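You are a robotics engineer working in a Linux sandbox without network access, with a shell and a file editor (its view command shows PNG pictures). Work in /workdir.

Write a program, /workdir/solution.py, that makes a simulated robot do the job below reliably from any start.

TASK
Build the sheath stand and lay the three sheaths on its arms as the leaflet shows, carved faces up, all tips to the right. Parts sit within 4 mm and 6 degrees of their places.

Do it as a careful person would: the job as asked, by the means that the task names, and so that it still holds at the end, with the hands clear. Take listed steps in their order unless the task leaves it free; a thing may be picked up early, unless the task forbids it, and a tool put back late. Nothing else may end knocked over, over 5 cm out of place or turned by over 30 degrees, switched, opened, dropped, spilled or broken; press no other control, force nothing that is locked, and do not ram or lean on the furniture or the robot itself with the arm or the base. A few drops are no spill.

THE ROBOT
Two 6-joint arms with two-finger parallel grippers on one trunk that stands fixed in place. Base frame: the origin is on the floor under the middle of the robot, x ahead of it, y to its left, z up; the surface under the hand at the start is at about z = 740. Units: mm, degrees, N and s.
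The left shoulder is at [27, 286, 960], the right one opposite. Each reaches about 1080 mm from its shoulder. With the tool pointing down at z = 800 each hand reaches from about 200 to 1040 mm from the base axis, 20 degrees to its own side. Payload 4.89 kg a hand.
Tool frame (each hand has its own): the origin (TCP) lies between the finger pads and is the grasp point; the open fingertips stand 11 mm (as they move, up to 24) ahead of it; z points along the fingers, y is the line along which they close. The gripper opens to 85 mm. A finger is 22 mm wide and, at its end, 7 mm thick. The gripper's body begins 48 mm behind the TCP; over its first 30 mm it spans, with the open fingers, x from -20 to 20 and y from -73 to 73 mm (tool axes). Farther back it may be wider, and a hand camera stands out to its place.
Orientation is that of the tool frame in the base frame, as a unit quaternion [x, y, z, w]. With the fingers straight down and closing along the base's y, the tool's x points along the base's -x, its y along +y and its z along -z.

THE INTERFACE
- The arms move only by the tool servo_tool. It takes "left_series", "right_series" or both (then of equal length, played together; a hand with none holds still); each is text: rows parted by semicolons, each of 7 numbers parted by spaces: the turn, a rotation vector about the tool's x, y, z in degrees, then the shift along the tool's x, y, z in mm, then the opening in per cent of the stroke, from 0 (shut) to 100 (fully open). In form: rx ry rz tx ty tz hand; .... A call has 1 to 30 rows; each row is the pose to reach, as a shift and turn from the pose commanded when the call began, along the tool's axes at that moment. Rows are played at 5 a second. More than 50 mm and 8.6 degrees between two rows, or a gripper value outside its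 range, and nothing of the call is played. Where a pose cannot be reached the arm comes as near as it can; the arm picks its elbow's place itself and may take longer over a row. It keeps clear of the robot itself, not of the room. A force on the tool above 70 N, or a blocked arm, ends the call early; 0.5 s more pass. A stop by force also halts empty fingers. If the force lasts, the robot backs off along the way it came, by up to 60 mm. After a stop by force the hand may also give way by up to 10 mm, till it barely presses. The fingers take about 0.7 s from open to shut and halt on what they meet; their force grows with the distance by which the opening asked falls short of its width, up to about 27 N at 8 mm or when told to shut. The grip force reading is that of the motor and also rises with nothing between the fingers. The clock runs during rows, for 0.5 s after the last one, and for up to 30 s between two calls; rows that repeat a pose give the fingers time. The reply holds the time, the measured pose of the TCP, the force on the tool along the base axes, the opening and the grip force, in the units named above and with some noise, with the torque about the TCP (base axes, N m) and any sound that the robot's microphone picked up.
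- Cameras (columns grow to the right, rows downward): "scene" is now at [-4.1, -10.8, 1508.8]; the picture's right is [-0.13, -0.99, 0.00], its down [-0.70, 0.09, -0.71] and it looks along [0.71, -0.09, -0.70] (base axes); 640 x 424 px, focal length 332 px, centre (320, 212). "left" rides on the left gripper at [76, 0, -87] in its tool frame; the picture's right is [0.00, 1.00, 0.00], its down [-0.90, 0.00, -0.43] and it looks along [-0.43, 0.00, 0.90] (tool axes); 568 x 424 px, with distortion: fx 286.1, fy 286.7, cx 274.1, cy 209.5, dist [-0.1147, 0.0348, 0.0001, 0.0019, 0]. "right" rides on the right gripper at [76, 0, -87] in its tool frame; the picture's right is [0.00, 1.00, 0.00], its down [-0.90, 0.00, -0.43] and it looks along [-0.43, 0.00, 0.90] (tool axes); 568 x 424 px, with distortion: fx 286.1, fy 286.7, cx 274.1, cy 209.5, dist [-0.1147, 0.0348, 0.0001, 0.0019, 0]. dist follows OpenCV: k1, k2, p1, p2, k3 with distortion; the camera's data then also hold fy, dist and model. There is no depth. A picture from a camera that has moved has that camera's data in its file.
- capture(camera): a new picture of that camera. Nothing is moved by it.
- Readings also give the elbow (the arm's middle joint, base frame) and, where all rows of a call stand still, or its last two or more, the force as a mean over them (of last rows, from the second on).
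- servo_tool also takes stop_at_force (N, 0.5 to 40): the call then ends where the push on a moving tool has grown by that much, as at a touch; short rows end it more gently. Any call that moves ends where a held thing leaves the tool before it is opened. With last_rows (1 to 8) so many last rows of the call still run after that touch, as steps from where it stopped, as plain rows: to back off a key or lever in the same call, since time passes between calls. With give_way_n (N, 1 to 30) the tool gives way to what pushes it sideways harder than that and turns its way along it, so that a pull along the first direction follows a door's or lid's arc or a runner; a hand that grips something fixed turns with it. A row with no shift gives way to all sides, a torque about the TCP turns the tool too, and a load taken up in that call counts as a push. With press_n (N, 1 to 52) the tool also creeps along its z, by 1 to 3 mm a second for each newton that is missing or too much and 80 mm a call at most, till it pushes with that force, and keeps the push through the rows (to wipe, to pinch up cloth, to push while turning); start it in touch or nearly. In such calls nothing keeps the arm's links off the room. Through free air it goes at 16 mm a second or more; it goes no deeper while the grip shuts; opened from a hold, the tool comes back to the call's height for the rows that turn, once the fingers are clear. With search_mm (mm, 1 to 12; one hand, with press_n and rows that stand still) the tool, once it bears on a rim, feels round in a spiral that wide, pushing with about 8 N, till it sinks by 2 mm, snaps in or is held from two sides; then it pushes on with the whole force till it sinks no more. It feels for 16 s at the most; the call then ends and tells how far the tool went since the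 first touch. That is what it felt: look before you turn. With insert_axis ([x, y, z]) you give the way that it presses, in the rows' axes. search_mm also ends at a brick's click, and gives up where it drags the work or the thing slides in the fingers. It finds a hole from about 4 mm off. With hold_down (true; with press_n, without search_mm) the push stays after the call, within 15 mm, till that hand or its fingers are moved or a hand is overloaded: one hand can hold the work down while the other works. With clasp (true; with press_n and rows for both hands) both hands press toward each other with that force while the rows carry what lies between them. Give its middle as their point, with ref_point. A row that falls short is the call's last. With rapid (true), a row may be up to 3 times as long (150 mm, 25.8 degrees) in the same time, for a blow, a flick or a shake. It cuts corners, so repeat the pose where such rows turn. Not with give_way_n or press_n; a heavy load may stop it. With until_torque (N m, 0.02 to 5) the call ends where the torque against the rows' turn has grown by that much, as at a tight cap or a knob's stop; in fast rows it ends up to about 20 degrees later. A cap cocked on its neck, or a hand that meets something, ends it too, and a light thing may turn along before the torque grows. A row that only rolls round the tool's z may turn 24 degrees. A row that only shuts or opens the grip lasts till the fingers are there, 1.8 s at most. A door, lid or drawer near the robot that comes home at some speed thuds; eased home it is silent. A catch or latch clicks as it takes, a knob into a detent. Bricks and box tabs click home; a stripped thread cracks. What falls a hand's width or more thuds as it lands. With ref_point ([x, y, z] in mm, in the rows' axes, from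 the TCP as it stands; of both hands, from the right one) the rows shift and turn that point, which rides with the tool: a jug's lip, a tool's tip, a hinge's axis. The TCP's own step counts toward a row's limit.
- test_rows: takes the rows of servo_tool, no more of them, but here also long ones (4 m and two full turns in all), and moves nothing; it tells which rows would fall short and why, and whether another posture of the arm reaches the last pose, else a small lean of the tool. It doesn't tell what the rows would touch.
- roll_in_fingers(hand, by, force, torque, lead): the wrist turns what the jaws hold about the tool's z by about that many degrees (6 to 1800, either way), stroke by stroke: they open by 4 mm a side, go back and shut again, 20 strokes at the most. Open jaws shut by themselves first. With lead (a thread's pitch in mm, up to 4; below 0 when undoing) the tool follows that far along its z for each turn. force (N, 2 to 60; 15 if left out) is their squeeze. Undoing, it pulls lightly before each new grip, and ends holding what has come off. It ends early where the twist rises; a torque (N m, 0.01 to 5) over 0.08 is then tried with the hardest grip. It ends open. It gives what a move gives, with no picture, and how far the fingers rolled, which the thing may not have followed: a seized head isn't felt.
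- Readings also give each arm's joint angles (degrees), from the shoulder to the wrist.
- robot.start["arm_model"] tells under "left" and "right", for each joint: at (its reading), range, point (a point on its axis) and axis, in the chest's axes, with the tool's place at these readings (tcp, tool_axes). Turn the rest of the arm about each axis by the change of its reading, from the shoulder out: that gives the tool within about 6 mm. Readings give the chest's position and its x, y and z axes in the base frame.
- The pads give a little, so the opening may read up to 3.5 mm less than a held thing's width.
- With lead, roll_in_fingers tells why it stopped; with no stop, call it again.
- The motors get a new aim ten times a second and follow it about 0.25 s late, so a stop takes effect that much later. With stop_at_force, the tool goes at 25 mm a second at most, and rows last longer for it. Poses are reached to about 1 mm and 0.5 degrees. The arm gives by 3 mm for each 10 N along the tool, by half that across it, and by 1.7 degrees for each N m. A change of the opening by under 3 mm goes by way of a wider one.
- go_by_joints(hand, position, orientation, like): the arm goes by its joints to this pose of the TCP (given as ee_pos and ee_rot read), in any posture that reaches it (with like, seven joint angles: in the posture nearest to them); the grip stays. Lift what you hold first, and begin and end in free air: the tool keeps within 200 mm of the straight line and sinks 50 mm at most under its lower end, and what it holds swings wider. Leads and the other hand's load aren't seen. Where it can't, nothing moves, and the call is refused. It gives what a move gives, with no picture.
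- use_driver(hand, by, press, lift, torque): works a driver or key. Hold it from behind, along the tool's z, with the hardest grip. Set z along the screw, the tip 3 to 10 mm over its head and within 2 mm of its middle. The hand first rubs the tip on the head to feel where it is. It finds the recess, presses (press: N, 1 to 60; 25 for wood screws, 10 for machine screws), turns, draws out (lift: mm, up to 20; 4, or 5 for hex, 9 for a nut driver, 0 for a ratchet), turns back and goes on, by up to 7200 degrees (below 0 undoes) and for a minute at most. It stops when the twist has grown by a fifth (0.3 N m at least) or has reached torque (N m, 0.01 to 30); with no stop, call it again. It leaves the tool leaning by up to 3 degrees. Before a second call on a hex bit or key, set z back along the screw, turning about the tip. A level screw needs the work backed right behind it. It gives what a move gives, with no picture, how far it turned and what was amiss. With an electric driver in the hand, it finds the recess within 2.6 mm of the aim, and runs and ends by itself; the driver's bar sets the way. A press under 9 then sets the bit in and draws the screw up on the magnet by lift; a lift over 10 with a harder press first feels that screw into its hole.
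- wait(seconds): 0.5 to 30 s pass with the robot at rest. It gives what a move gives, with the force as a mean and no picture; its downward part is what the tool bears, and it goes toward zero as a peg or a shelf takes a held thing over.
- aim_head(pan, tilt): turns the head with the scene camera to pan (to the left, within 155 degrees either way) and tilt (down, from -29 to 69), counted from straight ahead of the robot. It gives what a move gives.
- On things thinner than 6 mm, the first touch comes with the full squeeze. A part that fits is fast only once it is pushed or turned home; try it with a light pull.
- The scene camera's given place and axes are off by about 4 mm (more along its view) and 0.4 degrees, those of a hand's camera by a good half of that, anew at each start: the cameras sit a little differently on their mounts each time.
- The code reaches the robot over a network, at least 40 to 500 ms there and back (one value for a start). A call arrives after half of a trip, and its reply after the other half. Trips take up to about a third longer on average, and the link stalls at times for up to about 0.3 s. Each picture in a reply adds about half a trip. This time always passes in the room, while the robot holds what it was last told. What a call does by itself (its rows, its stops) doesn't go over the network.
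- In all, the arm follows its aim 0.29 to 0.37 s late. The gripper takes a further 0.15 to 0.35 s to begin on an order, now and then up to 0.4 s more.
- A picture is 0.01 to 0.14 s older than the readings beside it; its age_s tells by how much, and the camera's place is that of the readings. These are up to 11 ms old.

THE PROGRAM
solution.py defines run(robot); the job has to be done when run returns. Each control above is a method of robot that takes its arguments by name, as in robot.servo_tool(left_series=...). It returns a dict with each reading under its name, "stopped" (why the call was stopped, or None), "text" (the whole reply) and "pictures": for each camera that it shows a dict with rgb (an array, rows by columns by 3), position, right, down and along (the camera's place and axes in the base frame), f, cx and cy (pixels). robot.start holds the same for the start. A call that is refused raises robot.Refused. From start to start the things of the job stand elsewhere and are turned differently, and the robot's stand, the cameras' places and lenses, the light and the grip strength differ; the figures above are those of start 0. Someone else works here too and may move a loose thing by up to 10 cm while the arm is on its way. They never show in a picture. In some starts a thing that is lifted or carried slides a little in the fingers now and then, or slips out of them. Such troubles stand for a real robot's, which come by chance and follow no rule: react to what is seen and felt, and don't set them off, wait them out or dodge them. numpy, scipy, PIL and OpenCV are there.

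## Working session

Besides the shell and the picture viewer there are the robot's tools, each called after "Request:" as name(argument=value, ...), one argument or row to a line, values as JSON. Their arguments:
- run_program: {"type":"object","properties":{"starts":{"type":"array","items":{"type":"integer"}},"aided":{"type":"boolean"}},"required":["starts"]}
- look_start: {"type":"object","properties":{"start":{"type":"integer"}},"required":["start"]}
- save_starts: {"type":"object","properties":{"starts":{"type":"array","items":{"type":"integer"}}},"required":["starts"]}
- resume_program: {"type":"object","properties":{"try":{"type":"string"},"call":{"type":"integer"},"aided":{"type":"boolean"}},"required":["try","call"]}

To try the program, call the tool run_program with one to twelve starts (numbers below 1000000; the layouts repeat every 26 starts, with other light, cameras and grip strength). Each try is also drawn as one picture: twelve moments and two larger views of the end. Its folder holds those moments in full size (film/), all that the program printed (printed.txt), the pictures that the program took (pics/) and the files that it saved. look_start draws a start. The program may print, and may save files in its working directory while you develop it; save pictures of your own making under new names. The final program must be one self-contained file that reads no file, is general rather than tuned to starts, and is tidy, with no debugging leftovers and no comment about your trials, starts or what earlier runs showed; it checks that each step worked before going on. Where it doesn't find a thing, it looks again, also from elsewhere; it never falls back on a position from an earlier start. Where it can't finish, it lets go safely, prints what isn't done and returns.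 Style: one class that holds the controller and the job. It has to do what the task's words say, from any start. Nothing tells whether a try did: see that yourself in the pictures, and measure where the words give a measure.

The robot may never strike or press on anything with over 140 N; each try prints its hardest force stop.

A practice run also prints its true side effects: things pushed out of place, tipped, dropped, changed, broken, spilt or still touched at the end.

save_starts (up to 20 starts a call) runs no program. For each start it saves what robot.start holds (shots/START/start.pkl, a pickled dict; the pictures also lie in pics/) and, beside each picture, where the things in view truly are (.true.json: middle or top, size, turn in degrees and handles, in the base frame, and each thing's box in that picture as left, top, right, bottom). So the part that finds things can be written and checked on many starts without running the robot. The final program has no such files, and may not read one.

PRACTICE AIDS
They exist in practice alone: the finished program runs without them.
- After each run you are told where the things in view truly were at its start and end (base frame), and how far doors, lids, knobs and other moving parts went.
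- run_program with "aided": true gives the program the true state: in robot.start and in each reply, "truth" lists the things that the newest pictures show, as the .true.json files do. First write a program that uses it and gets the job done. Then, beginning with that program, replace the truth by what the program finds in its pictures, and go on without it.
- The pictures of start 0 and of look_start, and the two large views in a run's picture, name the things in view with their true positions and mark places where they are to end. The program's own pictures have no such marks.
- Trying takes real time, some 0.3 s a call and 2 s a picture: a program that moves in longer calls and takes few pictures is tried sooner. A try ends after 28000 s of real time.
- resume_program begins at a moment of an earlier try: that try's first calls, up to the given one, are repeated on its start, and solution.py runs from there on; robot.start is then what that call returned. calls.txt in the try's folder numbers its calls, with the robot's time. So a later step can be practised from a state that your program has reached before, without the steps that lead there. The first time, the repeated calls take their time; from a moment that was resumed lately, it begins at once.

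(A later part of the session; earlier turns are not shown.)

```bash
cd /workdir && cat src/00_head.py src/10_geom.py src/20_shapes.py
```

```text
from functools import lru_cache
from itertools import chain, product
from types import SimpleNamespace as Record

import cv2
import numpy as np
from scipy.spatial.transform import Rotation

HANDS = ("left", "right")
TABLE = 740.0


# ---------------------------------------------------------------- poses and boxes

EX, EY, EZ = np.eye(3)


def unit(v):
    v = np.asarray(v, float)
    return v / np.maximum(np.linalg.norm(v, axis=-1, keepdims=True), 1e-9)


def pose(shift=(0, 0, 0), turn=(0, 0, 0)):
    """4x4 pose from a shift and a rotation vector in degrees (or a 3x3 matrix)."""
    T = np.eye(4)
    turn = np.asarray(turn, float)
    T[:3, :3] = turn if turn.ndim == 2 else cv2.Rodrigues(np.radians(turn))[0]
    T[:3, 3] = shift
    return T


def inverse(T):
    return np.linalg.inv(T)


def turn_of(T):
    """Rotation vector of a pose, in degrees."""
    return Rotation.from_matrix(T[..., :3, :3]).as_rotvec(degrees=True)


def apart(A, B):
    """Distance and angle between two poses."""
    D = inverse(A) @ B
    return np.linalg.norm(D[..., :3, 3], axis=-1), np.linalg.norm(turn_of(D), axis=-1)


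def shifted(T, shift):
    """The pose moved along the base axes."""
    T = T.copy()
    T[..., :3, 3] += shift
    return T


def between(A, B, share):
    """The pose that lies the given share of the way from A to B."""
    R = A[:3, :3] @ pose(turn=turn_of(inverse(A) @ B) * share)[:3, :3]
    return pose(A[:3, 3] + (B[:3, 3] - A[:3, 3]) * share, R)


def facing(z, y, at=(0, 0, 0)):
    """Pose with the given z axis and a y axis as near as can be to the given one."""
    z = unit(z)
    y = unit(y - z * np.dot(y, z))
    return pose(at, np.column_stack([np.cross(y, z), y, z]))


def heading(degrees):
    return np.array([np.cos(np.radians(degrees)), np.sin(np.radians(degrees)), 0.0])


def carry(T, points):
    return points @ T[:3, :3].T + T[:3, 3]


def box(x, y, z, T=np.eye(4)):
    """A box from its ranges, as a 3x5 array: axes, middle, half sizes."""
    span = np.array([x, y, z], float)
    return np.column_stack([T[:3, :3], carry(T, span.mean(1)), np.abs(span[:, 1] - span[:, 0]) / 2])


def bar(a, b, half_x, half_thick):
    """A box from a to b, which lie in a plane of constant x."""
    a, b = np.asarray(a, float), np.asarray(b, float)
    T = facing(b - a, np.cross(b - a, EX), a)
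    return box((-half_x, half_x), (-half_thick, half_thick), (0, np.linalg.norm(b - a)), T)


def drum(radius, z, T=np.eye(4)):
    """Three boxes that together are close to a cylinder about z."""
    return [box((-radius, radius), (-.55 * radius, .55 * radius), z, T @ pose(turn=EZ * a))
            for a in (0, 60, 120)]


def placed(T, boxes):
    """Boxes (k, 3, 5) carried by one pose, or by each of several: (..., k, 3, 5)."""
    out = T[..., None, :3, :3] @ boxes
    out[..., 3] += T[..., None, :3, 3]
    out[..., 4] = boxes[..., 4]
    return out


def corners_of(boxes):
    signs = np.array(list(product((-1, 1), repeat=3)))
    return boxes[:, None, :, 3] + (signs * boxes[:, None, :, 4]) @ boxes[:, :, :3].transpose(0, 2, 1)


def separation(a, b):
    """Gap between the boxes of each pair along their best separating axis; below 0 if they overlap."""
    ax, bx = a[:, :, :3].transpose(0, 2, 1), b[:, :, :3].transpose(0, 2, 1)
    crossed = np.cross(ax[:, :, None], bx[:, None]).reshape(-1, 9, 3)
    length = np.linalg.norm(crossed, axis=2, keepdims=True)
    axes = np.concatenate([ax, bx, np.where(length > 1e-3, crossed / (length + 1e-12), ax[:, :1])], 1)
    extent = np.abs(axes @ a[:, :, :3]) @ a[:, :, 4:] + np.abs(axes @ b[:, :, :3]) @ b[:, :, 4:]
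    return (np.abs(axes @ (a[:, :, 3:4] - b[:, :, 3:4])) - extent)[..., 0].max(1)


def gaps(movers, fixed, limit=30.0):
    """Least gap, up to the limit, between each set of boxes (n, k, 3, 5) and the fixed boxes."""
    result = np.full(len(movers), float(limit))
    if not len(fixed) or not len(movers):
        return result
    flat = movers.reshape(-1, 3, 5)
    extents = [(np.abs(b[:, :, :3]) @ b[:, :, 4:])[..., 0] for b in (flat, fixed)]
    near = np.ones((len(flat), len(fixed)), bool)
    for k in range(3):
        near &= (np.abs(flat[:, k, 3, None] - fixed[:, k, 3])
                 < extents[0][:, k, None] + extents[1][:, k] + limit)
    i, j = np.nonzero(near)
    for s in range(0, len(i), 20000):
        ii, jj = i[s:s + 20000], j[s:s + 20000]
        np.minimum.at(result, ii // movers.shape[1], separation(flat[ii], fixed[jj]))
    return result


def hidden(points, eye, boxes, grow=0.0):
    """Which points have a box between themselves and the eye."""
    if not len(boxes) or not len(points):
        return np.zeros(len(points), bool)
    axes, half = boxes[:, :, :3], np.maximum(boxes[:, None, :, 4] + grow, 0.1)
    start = (eye - boxes[:, None, :, 3]) @ axes
    ray = (points - eye) @ axes
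    ray = np.where(np.abs(ray) < 1e-9, 1e-9, ray)
    one, two = (-half - start) / ray, (half - start) / ray
    enter, leave = np.minimum(one, two).max(2), np.maximum(one, two).min(2)
    return ((enter < leave) & (enter < 1) & (enter > 0)).any(0)


# ---------------------------------------------------------------- the kit

SMOOTH, RIDGE, GROOVE = 0, 1, 2
POST_X, POST_Y = 75.0, 28.0         # the mortises on the base: x to the right, y to the back
DOWEL_Y = -12.0                     # on an upright, from its middle
HOLES_Z = (-47.4, 7.7, 62.7)


def loft(rings, crease=50.0):
    """Edges of a solid made of polygons stacked along their normal: (from, to, normal, normal, kind)."""
    rings = np.asarray(rings, float)
    axis = unit(rings[-1].mean(0) - rings[0].mean(0))
    if np.cross(rings[0], np.roll(rings[0], -1, 0)).sum(0) @ axis < 0:
        rings = rings[:, ::-1]
    ahead = np.roll(rings, -1, 1)
    sides = unit(np.cross(ahead[1:] - rings[:-1], rings[1:] - ahead[:-1]))
    cap = np.broadcast_to(axis, sides[:1].shape)
    faces = np.concatenate([-cap, sides, cap])
    found = []
    for a, b, n, m in chain(
            zip(*(v.reshape(-1, 3) for v in (rings, ahead, faces[:-1], faces[1:]))),
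            zip(*(v.reshape(-1, 3) for v in (rings[:-1], rings[1:], sides, np.roll(sides, 1, 1))))):
        sharp = n @ m < np.cos(np.radians(crease))
        found.append((a, b, n, m, SMOOTH if not sharp else RIDGE if np.cross(n, m) @ (b - a) < 0 else GROOVE))
    return found


def prism(outline, axis, half):
    """Edges of a polygon, given in the other two axes, drawn out along an axis."""
    return loft([np.insert(np.array(outline, float), axis, side, axis=1) for side in (-half, half)], 25)


def lathe(profile, at=(0, 0, 0), sides=16):
    """Edges of a round solid about z, from (radius, z) pairs."""
    return loft([[heading(360 * k / sides) * r + EZ * z + at for k in range(sides)] for r, z in profile], 70)


def rim(middle, u, v):
    """Edges round a rectangular hole with half sides u and v, in a face that looks along u x v."""
    middle, u, v = (np.asarray(w, float) for w in (middle, u, v))
    corners = [middle + u + v, middle - u + v, middle - u - v, middle + u - v]
    normal = unit(np.cross(u, v))
    return [(corners[k - 1], corners[k], normal, normal, RIDGE) for k in range(4)]


def shape(stuff, edges, boxes, step, rests, pinches, core=None, balance=(0, 0, 0)):
    """A part's model.

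    rests: the part's axes that can point up when it lies on the table.
    pinches: (closing axis, width, points between the fingers).
    core: boxes inside the part, where its boxes stand out beyond its edges.
    """
    rows = []
    for a, b, n, m, sharpness in edges:
        length = np.linalg.norm(b - a)
        count = max(1, int(round(length / step)))
        rows += [[*(a + (b - a) * (k + .5) / count), *unit(b - a), *n, *m, sharpness, length / count / step]
                 for k in range(count)]
    rows, boxes = np.array(rows), np.array(boxes)
    corners = corners_of(boxes).reshape(-1, 3)
    return Record(stuff=stuff, points=rows[:, :3], along=rows[:, 3:6], normals=(rows[:, 6:9], rows[:, 9:12]),
                  sharpness=rows[:, 12], share=np.minimum(rows[:, 13], 1), boxes=boxes, corners=corners,
                  core=boxes if core is None else np.array(core), half=np.abs(corners).max(0),
                  rests=rests, pinches=pinches, balance=np.array(balance, float))


def base_shape():
    edges = prism([(-125, -70), (125, -70), (125, 70), (-125, 70)], 2, 14)
    for x in (-POST_X, POST_X):
        edges += rim((x, POST_Y, 14), EX * 10.4, EY * 20.4)
    boxes = [box((-125, 125), (-70, 7.6), (-14, 14)), box((-125, 125), (48.4, 70), (-14, 14)),
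             box((-125, 125), (7.6, 48.4), (-14, -6))]
    boxes += [box(x, (7.6, 48.4), (-6, 14)) for x in ((-125, -85.4), (-64.6, 64.6), (85.4, 125))]
    return shape("oak", edges, boxes, 5, [EZ], [(EX, 39.6, [(x, POST_Y, 5) for x in (-105.2, 105.2)])],
                 core=[box((-125, 125), (-70, 70), (-14, 14))])


def upright_shape():
    edges = prism([(-20, -113), (20, -113), (20, -93), (27, -93), (27, 101.6), (20.4, 101.6), (20.4, 88.6),
                   (7.6, 88.6), (7.6, 101.6), (-27, 101.6), (-27, -93), (-20, -93)], 0, 10)
    edges += lathe([(4, 101.6), (4, 111), (2.5, 113)], EY * DOWEL_Y, 12)
    for z in HOLES_Z:
        edges += rim((0, -27, z), EX * 5.5, EZ * 6.5)
    boxes = [box((-10, 10), (-20, 20), (-113, -93)), box((-10, 10), (-27, 27), (-93, 88.6)),
             box((-10, 10), (-27, 7.6), (88.6, 101.6)), box((-10, 10), (20.4, 27), (88.6, 101.6)),
             box((-3, 3), (DOWEL_Y - 3, DOWEL_Y + 3), (101.6, 113))]
    points = [(0, 0, z) for z in range(-60, 61, 15)]
    return shape("oak", edges, boxes, 3, [EX, -EX, EY, -EY], [(EY, 54, points), (EX, 20, points)])


def rail_shape():
    side = [(110, 13), (110, -13), (85.7, -13), (85.7, 0), (64.3, 0), (64.3, -13)]
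    edges = prism(side + [(-x, z) for x, z in side[::-1]], 1, 6)
    boxes = [box((-110, 110), (-6, 6), (0, 13))]
    boxes += [box(x, (-6, 6), (-13, 0)) for x in ((-110, -85.7), (-64.3, 64.3), (85.7, 110))]
    points = [(x, 0, 0) for x in range(-45, 46, 15)]
    return shape("oak", edges, boxes, 3, [EZ, -EZ, EY], [(EY, 12, points), (EZ, 26, points)])


def arm_shape():
    edges = prism([(42.7, -11.5), (42.7, .3), (-32.3, .3), (-37.2, 11.2), (-42.7, 11.2), (-42.7, -5),
                   (-36.3, -11.5)], 0, 5)
    boxes = [box((-5, 5), (-36.3, 42.7), (-11.5, .3)), box((-5, 5), (-42.7, -36.3), (-5, 11.2))]
    points = [(0, y, -5.6) for y in (-20, -10, 0, 15, 30)]
    return shape("rosewood", edges, boxes, 2, [EZ, EX, -EX], [(EX, 10, points), (EZ, 12, points)],
                 balance=(0, -3, -5))


def finial_shape():
    edges = lathe([(11, -14.5), (10.9, -6.6), (8.5, -1.5), (10.8, 3.6), (10.7, 7.4), (7.4, 12), (1, 14.5)],
                  sides=24)
    return shape("brass", edges, drum(11, (-14.5, 14)), 2, [EZ, EX], [(EY, 22, [(0, 0, 0)])],
                 core=[box((-5, 5), (-5, 5), (-14, 12))])


def sheath_shape(stuff, half):
    """A sheath with its tip toward +x and its carved face toward +z."""
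    sections = np.array([(-half, 21.7, 9.7), (half - 34.5, 14.5, 9.3), (half - 17, 10.8, 9), (half, 3.4, 4.7)])

    def breadth(x):
        return np.interp(x, sections[:, 0], sections[:, 1])

    rings = [[(x, sy * (w - c * (1 - np.cos(a))), sz * (t - c * (1 - np.sin(a))))
              for sy, sz in ((1, 1), (-1, 1), (-1, -1), (1, -1)) for a in np.radians([0, 45, 90][::sy * sz])]
             for x, w, t in sections for c in [min(3.5, w / 4)]]
    edges = loft(rings, 60)
    for share, side, up in product((.065, .327, .58, .882), (-5, 5), (1, -1)):
        x = half * (2 * share - 1) + side
        ends = [np.array([x, s * (breadth(x) - 4), 9.8 * up]) for s in (-1, 1)]
        edges.append((*ends, EZ * up, EZ * up, RIDGE))
    cuts = np.r_[np.linspace(-half, half - 34.5, 6), half - 17, half]
    boxes = [box(x, (-breadth(np.mean(x)), breadth(np.mean(x))), (-10, 10)) for x in zip(cuts, cuts[1:])]
    places = np.arange(-half + 20, half - 35, 10)
    pinches = [(EY, 2 * breadth(x - 8), [(x, 0, 0)]) for x in places] + [(EZ, 19, [(x, 0, 0) for x in places[::2]])]
    return shape(stuff, edges, boxes, 4, [EZ, -EZ], pinches, core=[box((-half, half - 30), (-12, 12), (-7, 7))],
                 balance=(-12, 0, 0))


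KIT = {"base": base_shape(), "upright": upright_shape(), "rail": rail_shape(), "arm": arm_shape(),
       "finial": finial_shape(), "dark sheath": sheath_shape("rosewood", 145),
       "red sheath": sheath_shape("red", 132.5), "pale sheath": sheath_shape("pale", 120)}
```

```bash
cd /workdir && cat src/25_robot.py src/30_vision.py
```

```text
# ---------------------------------------------------------------- the robot's body

SHOULDER = np.array([60.0, 420.0, 960.0])       # of the left arm; the right one is its mirror image
UPPER_ARM, FOREARM, WRIST_SIDE, WRIST, TOOL = 425.0, 392.0, 134.0, 100.0, 242.0
JOINT_LOW = np.array([-80, -40, 17, 5, 14, -171])
JOINT_HIGH = np.array([80, 105, 150, 265, 145, 171])
MIRROR = {"left": np.eye(4), "right": np.diag([1.0, -1, 1, 1])}
STROKE = 85.0
CAMERA = facing((-.431, 0, .9024), np.array([-.9024, 0, -.431]), (76, 0, -87))


def fingertip(width):
    """How far the fingertips stand ahead of the TCP at this opening."""
    return np.sqrt(57.15 ** 2 - (width / 2 - 4.9) ** 2) - 32.6


@lru_cache(maxsize=None)
def gripper(width):
    """Boxes round a hand, in the tool's frame, at an opening in whole mm; the four of the fingers come first."""
    half, tip = width / 2, fingertip(width)
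    fingers, links = [], []
    for s in (1, -1):
        knee = (0, s * (57 + half * .2), -58 - half * .45)
        fingers += [box((-11, 11), (s * half, s * (half + 7)), (tip - 38, tip)),
                    box((-9, 9), (s * half, s * (half + 12)), (tip - 38, tip - 4))]
        links += [box((-14, 14), (s * (half + 1), s * (half + 28)), (tip - 51, tip - 38)),
                  bar((0, s * (half + 8), tip - 40), (0, s * 12.7, -77), 20, 7),
                  bar((0, s * (half + 24), tip - 43), knee, 14, 8), bar(knee, (0, s * 30, -82), 14, 8)]
    body = [box((-20, 20), (-24, 24), (-80, -47)), box((-20, 20), (-43, 43), (-95, -66)),
            box((-61, -30), (-19, 19), (-113, -76)), box((-22, 22), (-14, 14), (-24, 3), CAMERA),
            box((30, 70), (-12, 12), (-122, -98))]
    return np.array(fingers + links + body + drum(39, (-190, -84)) + drum(43, (-298, -190)))


def hand_boxes(width):
    return gripper(int(round(min(max(width, 0), STROKE))))


def joints(hand, T):
    """Joint angles (..., 6) for tool poses, with the elbow up; the elbow's is 0 where a pose is too far."""
    T = MIRROR[hand] @ T @ MIRROR[hand]
    z = T[..., :3, 2]
    wrist = T[..., :3, 3] - TOOL * z - SHOULDER
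    away = np.maximum(np.hypot(wrist[..., 0], wrist[..., 1]), WRIST_SIDE)
    pan = np.arctan2(wrist[..., 1], wrist[..., 0]) + np.arcsin(WRIST_SIDE / away)
    c, s = np.cos(pan), np.sin(pan)
    swing = np.arccos(np.clip(z[..., 0] * s - z[..., 1] * c, -1, 1))
    pitch = np.arctan2(-z[..., 0] * c - z[..., 1] * s, -z[..., 2])
    out = wrist[..., 0] * c + wrist[..., 1] * s - WRIST * np.cos(pitch)
    up = wrist[..., 2] + WRIST * np.sin(pitch)
    elbow = np.arccos(np.clip((out ** 2 + up ** 2 - UPPER_ARM ** 2 - FOREARM ** 2) / (2 * UPPER_ARM * FOREARM), -1, 1))
    lift = np.arctan2(out, up) - np.arctan2(FOREARM * np.sin(elbow), UPPER_ARM + FOREARM * np.cos(elbow))
    axis = np.stack([c * np.cos(pitch), s * np.cos(pitch), -np.sin(pitch)], -1)
    roll = np.arctan2((axis * T[..., :3, 1]).sum(-1), -(axis * T[..., :3, 0]).sum(-1))
    return np.degrees(np.stack([-pan, lift, elbow, lift + elbow - pitch, swing, -roll], -1))


def leeway(q):
    """Degrees that the tightest joint has left; below 0 where the pose is out of reach."""
    return np.minimum(q - JOINT_LOW, JOINT_HIGH - q).min(-1)


def posture(hand, q):
    """Tool poses (n, 4, 4) and boxes round the arm's links (n, 5, 3, 5) for joint angles (n, 6)."""
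    pan, lift, elbow, bend, swing, roll = np.radians(q).T[:, :, None]
    out, side = np.cos(pan) * EX - np.sin(pan) * EY, np.sin(pan) * EX + np.cos(pan) * EY
    upper, lower, axis = (np.sin(a) * out + np.cos(a) * EZ
                          for a in (lift, lift + elbow, lift + elbow - bend + np.pi / 2))
    at_elbow = SHOULDER + UPPER_ARM * upper
    at_wrist = at_elbow + FOREARM * lower
    z = np.sin(swing) * np.cross(side, axis) - np.cos(swing) * side
    x = -np.cos(roll) * axis + np.sin(roll) * np.cross(z, axis)
    T = np.tile(np.eye(4), (len(q), 1, 1))
    T[:, :3] = np.stack([x, np.cross(z, x), z, at_wrist - WRIST_SIDE * side + WRIST * axis + TOOL * z], -1)
    links = [(upper, SHOULDER + UPPER_ARM / 2 * upper - 138 * side, (55, 55, UPPER_ARM / 2)),
             (lower, at_elbow - 72 * side, (58, 130, 58)),
             (lower, at_elbow + FOREARM / 2 * lower - 7 * side, (42, 42, FOREARM / 2)),
             (axis, at_wrist - 20 * side, (41, 75, 41)), (axis, at_wrist - WRIST_SIDE * side, (41, 41, 60))]
    boxes = np.stack([np.stack([np.cross(side, along), side, along, middle, np.broadcast_to(half, middle.shape)], -1)
                      for along, middle, half in links], 1)
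    return MIRROR[hand] @ T @ MIRROR[hand], placed(MIRROR[hand], boxes)


def limb(hand, T, width):
    """Boxes round one arm and its hand."""
    return np.concatenate([placed(T, hand_boxes(width)), posture(hand, joints(hand, T[None]))[1][0]])


# ---------------------------------------------------------------- pictures

# Hues as (log red/green, log green/blue), counted from the table's own: the two ends of each one's range.
HUES = {"table": ((0, 0), (.01, .01)), "oak": ((.13, .13), (.22, .27)), "rosewood": ((.12, -.055), (.21, -.03)),
        "red": ((.38, .02), (.65, .08)), "pale": ((.02, .115), (.05, .17)), "brass": ((-.02, .3), (.25, 1.2)),
        "grey": ((-.13, -.11), (-.3, -.35))}
COLOUR_AXES = np.array([[.5, .6, .4], [1.8, -1.8, 0], [.5, .9, -1.4]], np.float32)


def hues_of(rgb):
    """For each pixel: log red/green, log green/blue and log brightness."""
    r, g, b = cv2.split(np.log(cv2.GaussianBlur(rgb.astype(np.float32), (0, 0), .7) + 4))
    return np.dstack([r - g, g - b, g])


def commonest(hues, start, radii):
    """The densest hue near a first guess, with its brightness."""
    for radius in radii:
        near = np.linalg.norm(hues[:, :2] - start[:2], axis=1) < radius
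        if near.sum() > 300:
            start = np.median(hues[near], axis=0)
    return start


def materials(hues, table):
    """For each material, a picture of how likely each pixel is to show it."""
    light = hues[..., 2] - table[2]
    u, v = hues[..., 0] - table[0] + .06 * light, hues[..., 1] - table[1] + .04 * light
    spread = .028 + .9 * np.exp(-hues[..., 2])
    odds = {}
    for name, (a, b) in HUES.items():
        du, dv = b[0] - a[0], b[1] - a[1]
        share = np.clip(((u - a[0]) * du + (v - a[1]) * dv) / (du * du + dv * dv), 0, 1)
        miss = np.hypot(u - a[0] - share * du, v - a[1] - share * dv) / spread
        odds[name] = (1 + miss * miss / 6) ** -4 * (.3 if name == "brass" else 1)
    odds["pale"] = odds["pale"] / (1 + np.exp(-(light + .25) * 8))
    total = sum(odds.values()) + 1e-3
    shares = {name: (p / total).astype(np.float32) for name, p in odds.items()}
    shares["paper"] = (shares["grey"] * (light > .1)).astype(np.float32)
    return shares


def project(view, local):
    """Pixel places of points given in the camera's frame."""
    depth = np.maximum(local[..., 2], 1.0)
    x, y = local[..., 0] / depth, local[..., 1] / depth
    k1, k2, p1, p2, k3 = view.dist
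    r = np.minimum(x * x + y * y, 3.0)
    gain = 1 + r * (k1 + r * (k2 + r * k3))
    return np.stack([(x * gain + 2 * p1 * x * y + p2 * (r + 2 * x * x)) * view.fx + view.cx,
                     (y * gain + 2 * p2 * x * y + p1 * (r + 2 * y * y)) * view.fy + view.cy], -1)


def within(view, pixels, margin=3):
    rows, columns = view.rgb.shape[:2]
    return ((pixels > margin) & (pixels < np.array([columns, rows]) - 1 - margin)).all(-1)


def sample(image, pixels):
    """The image's values at an (n, m) array of pixel places."""
    pixels = pixels.astype(np.float32)
    return cv2.remap(image, pixels[..., 0], pixels[..., 1], cv2.INTER_LINEAR, borderMode=cv2.BORDER_REPLICATE)


def edges_seen(model, T, eye, screens):
    """Indices of the model's edge points that show from the eye when the part stands at T."""
    local = carry(inverse(T), eye)
    sight = unit(local - model.points)
    one, two = ((n * sight).sum(1) for n in model.normals)
    most, least = np.maximum(one, two), np.minimum(one, two)
    outline = (most > 0) & (least <= 0)
    shown = np.select([model.sharpness == SMOOTH, model.sharpness == RIDGE],
                      [outline, outline & (most > .1) | (least > .15)], least > .15)
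    index = np.nonzero(shown & (np.abs((model.along * sight).sum(1)) < .95))[0]
    index = index[~hidden(model.points[index], local, model.boxes, -0.4)]
    return index[~hidden(carry(T, model.points[index]), eye, screens, 0.5)]


def edge_lines(view, model, T, index):
    """For edge points of a part at T in the camera's frame: place, pixel, and normal in the picture."""
    local = carry(T, model.points[index])
    pixels = project(view, local)
    along = unit(project(view, local + model.along[index] @ T[:3, :3].T) - pixels)
    return local, pixels, np.stack([-along[:, 1], along[:, 0]], 1)


def nearest_edges(view, pixels, normals, reach):
    """Offset along each normal to the likeliest edge in the picture, and how clear that edge is."""
    steps = np.arange(-reach - 1.5, reach + 1.75, 0.5)
    line = pixels[:, None] + normals[:, None] * steps[:, None]
    side = np.stack([normals[:, 1], -normals[:, 0]], 1)[:, None]
    profile = sum(sample(view.soft, line + side * k) for k in (-1, 0, 1)) / 3
    slope = np.linalg.norm(profile[:, 4:] - profile[:, :-4], axis=2)
    level = profile[..., :1].mean(1) + 30
    steps, before, here, after = steps[3:-3], slope[:, :-2], slope[:, 1:-1], slope[:, 2:]
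    clear = np.where((here >= before) & (here > after), 1 - np.exp(-(here / level / 0.09) ** 2), 0)
    best = (clear * (here / level) ** .3 * np.exp(-(steps / reach) ** 2)).argmax(1)
    pick = np.arange(len(best)), best
    bend = np.minimum(before[pick] - 2 * here[pick] + after[pick], -1e-6)
    return steps[best] + np.clip((before[pick] - after[pick]) / bend / 4, -.3, .3), clear[pick]


def edge_rows(view, model, T, index, reach):
    """Misfits of the edges in pixels, their weights, and their change with the part's and camera's pose."""
    local, pixels, normals = edge_lines(view, model, T, index)
    offset, clear = nearest_edges(view, pixels, normals, reach)
    inside = within(view, pixels) & (local[:, 2] > 30)
    pull = np.stack([((project(view, local + e * .1) - pixels) * normals).sum(1) * 10 for e in np.eye(3)], 1)
    own = pull @ T[:3, :3]
    own_stuff = sample(view.stuff[model.stuff], pixels[:, None] + normals[:, None] * [[-1.5], [1.5]]).max(1)
    return Record(offset=offset, clear=clear, own_stuff=own_stuff, share=model.share[index] * inside,
                  pixels=pixels,
                  by_part=np.hstack([own, np.radians(np.cross(model.points[index], own))]),
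                  by_camera=-np.hstack([pull, np.radians(np.cross(local, pull))]))


def outline_mask(view, boxes):
    """Picture mask of what the boxes cover."""
    mask = np.zeros(view.rgb.shape[:2], np.uint8)
    if len(boxes):
        for local in carry(inverse(view.T), corners_of(boxes)):
            if local[:, 2].min() > 8:
                hull = cv2.convexHull(np.round(project(view, local) * 4).astype(np.int32))
                cv2.fillConvexPoly(mask, hull, 1, shift=2)
    return mask


def plan_view(views, stuff, grid, screens):
    """How surely each point of a level grid shows the material (-1 to 1; 0 where no picture sees it)."""
    total, weights = np.zeros(grid.shape[:2]), np.zeros(grid.shape[:2])
    for view in views:
        blind = cv2.dilate(outline_mask(view, np.concatenate([screens, view.body])), np.ones((3, 3), np.uint8))
        local = carry(inverse(view.T), grid)
        pixels = project(view, local)
        seen = within(view, pixels) & (local[..., 2] > 30) & (sample(blind, pixels) == 0)
        weight = seen * ((view.T[2, 3] - grid[0, 0, 2]) / np.linalg.norm(local, axis=-1)) ** 4
        total += weight * (2 * sample(view.stuff[stuff], pixels) - 1)
        weights += weight
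    return (total / (weights + .01)).astype(np.float32)


def matches(evidence, cell, half, count):
    """The best places for a rectangle on a plan view: (score, row, column, heading)."""
    reach = int(np.hypot(*half) / cell) + 7
    i, j = np.mgrid[-reach:reach + 1, -reach:reach + 1] * cell
    best, turns = np.full(evidence.shape, -9.0), np.zeros(evidence.shape)
    for turn in np.arange(0, 180, 5) if half[0] > 1.5 * half[1] else [0]:
        c, s, _ = heading(turn)
        beyond = np.maximum(np.abs(i * c + j * s) - half[0], np.abs(j * c - i * s) - half[1])
        inner, outer = beyond < 0, (beyond > 4) & (beyond < 11)
        kernel = (inner / inner.sum() - .5 * outer / outer.sum()).astype(np.float32)
        score = cv2.filter2D(evidence, -1, kernel, borderType=cv2.BORDER_CONSTANT) / 1.5
        turns[score > best] = turn
        best = np.maximum(best, score)
    found = []
    for _ in range(count):
        row, column = np.unravel_index(best.argmax(), best.shape)
        found.append((best[row, column], row, column, turns[row, column]))
        across, along = np.mgrid[:best.shape[0], :best.shape[1]]
        c, s, _ = heading(turns[row, column])
        i, j = (across - row) * cell, (along - column) * cell
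        best[(np.abs(i * c + j * s) < half[0]) & (np.abs(j * c - i * s) < half[1] + 8)] = -9
    return found


def lying(model, up, at, turn, level=TABLE):
    """Pose of a part that rests with one of its axes up and its longest level axis at a heading."""
    long = np.eye(3)[np.argmax(model.half * (np.abs(up) < .5))]
    T = facing(EZ, heading(turn)) @ inverse(facing(up, long))
    T[:3, 3] = at[0], at[1], level - (model.corners @ up).min()
    return T


def firmness(shifts, turns):
    """Weights for a fit, from how far each shift (mm) and turn (degrees) may well be off."""
    return np.diag(1 / np.concatenate([np.broadcast_to(shifts, 3), np.broadcast_to(turns, 3)]) ** 2.0)


def firmness_about(axis, along, across, about, tilt):
    """The same, for a thing that can go wrong in one way along an axis and in another across it."""
    one = np.outer(axis, axis)
    weights = np.zeros((6, 6))
    weights[:3, :3] = one / along ** 2 + (np.eye(3) - one) / across ** 2
    weights[3:, 3:] = one / about ** 2 + (np.eye(3) - one) / tilt ** 2
    return weights


def resting(T):
    """Fit weights for a part that lies on the table."""
    return firmness_about(T[2, :3], .03, 30, 20, .03)


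def fit(guesses, views, reaches, calibrate=False):
    """Moves each guess (model, T, firm, screens, hand) till its edges lie on those in the pictures.

    A guess with a hand has its T in that tool's frame. Each guess gets a score from 0 to 1, the
    amount of edge in sight and the fit's weights. With calibrate, the hand cameras' mounts are fitted too,
    and their corrections returned.
    """
    size = 12 + 6 * len(guesses)
    mounts = {hand: np.eye(4) for hand in HANDS}
    firsts = [guess.T for guess in guesses]
    for round_, reach in enumerate((*reaches, reaches[-1])):
        normal, pull = np.zeros((size, size)), np.zeros(size)
        blocks = [(mounts[hand], np.eye(4), firmness(3, .4)) for hand in HANDS]
        blocks += [(guess.T, first, guess.firm) for guess, first in zip(guesses, firsts)]
        for k, (now, first, firm) in enumerate(blocks):
            back = inverse(now) @ first
            normal[6 * k:6 * k + 6, 6 * k:6 * k + 6] = firm
            pull[6 * k:6 * k + 6] = firm @ np.r_[back[:3, 3], turn_of(back)]
        for k, guess in enumerate(guesses):
            guess.score = guess.seen = 0.0
            if round_ % 3 == 0:
                guess.shown = {}
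            for n, view in enumerate(views):
                eye = view.T @ mounts[view.hand]
                T = view.tools[guess.hand] @ guess.T if guess.hand else guess.T
                if n not in guess.shown:
                    guess.shown[n] = edges_seen(guess.model, T, eye[:3, 3], np.concatenate([guess.screens, view.body]))
                if len(guess.shown[n]) < 4:
                    continue
                rows = edge_rows(view, guess.model, inverse(eye) @ T, guess.shown[n], reach)
                weight = rows.clear * rows.share / (1 + (rows.offset * 3.5 / reach) ** 2) ** 2
                change = np.hstack([rows.by_camera * calibrate, rows.by_part])
                slots = np.r_[np.arange(6) + 6 * HANDS.index(view.hand), np.arange(6) + 12 + 6 * k]
                normal[np.ix_(slots, slots)] += change.T @ (change * weight[:, None])
                pull[slots] += change.T @ (weight * rows.offset)
                agree = rows.clear * np.exp(-(rows.offset / 1.2) ** 2) * (.5 + .5 * rows.own_stuff)
                guess.score += rows.share @ agree
                guess.seen += rows.share.sum()
            guess.score /= guess.seen + 3
            guess.weights = normal[12 + 6 * k:18 + 6 * k, 12 + 6 * k:18 + 6 * k]
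        if round_ < len(reaches):
            steps = [pose(step[:3], step[3:]) for step in np.linalg.solve(normal, pull).reshape(-1, 6)]
            mounts = {hand: mounts[hand] @ step for hand, step in zip(HANDS, steps)}
            for guess, step in zip(guesses, steps[2:]):
                guess.T = guess.T @ step
    return mounts
```

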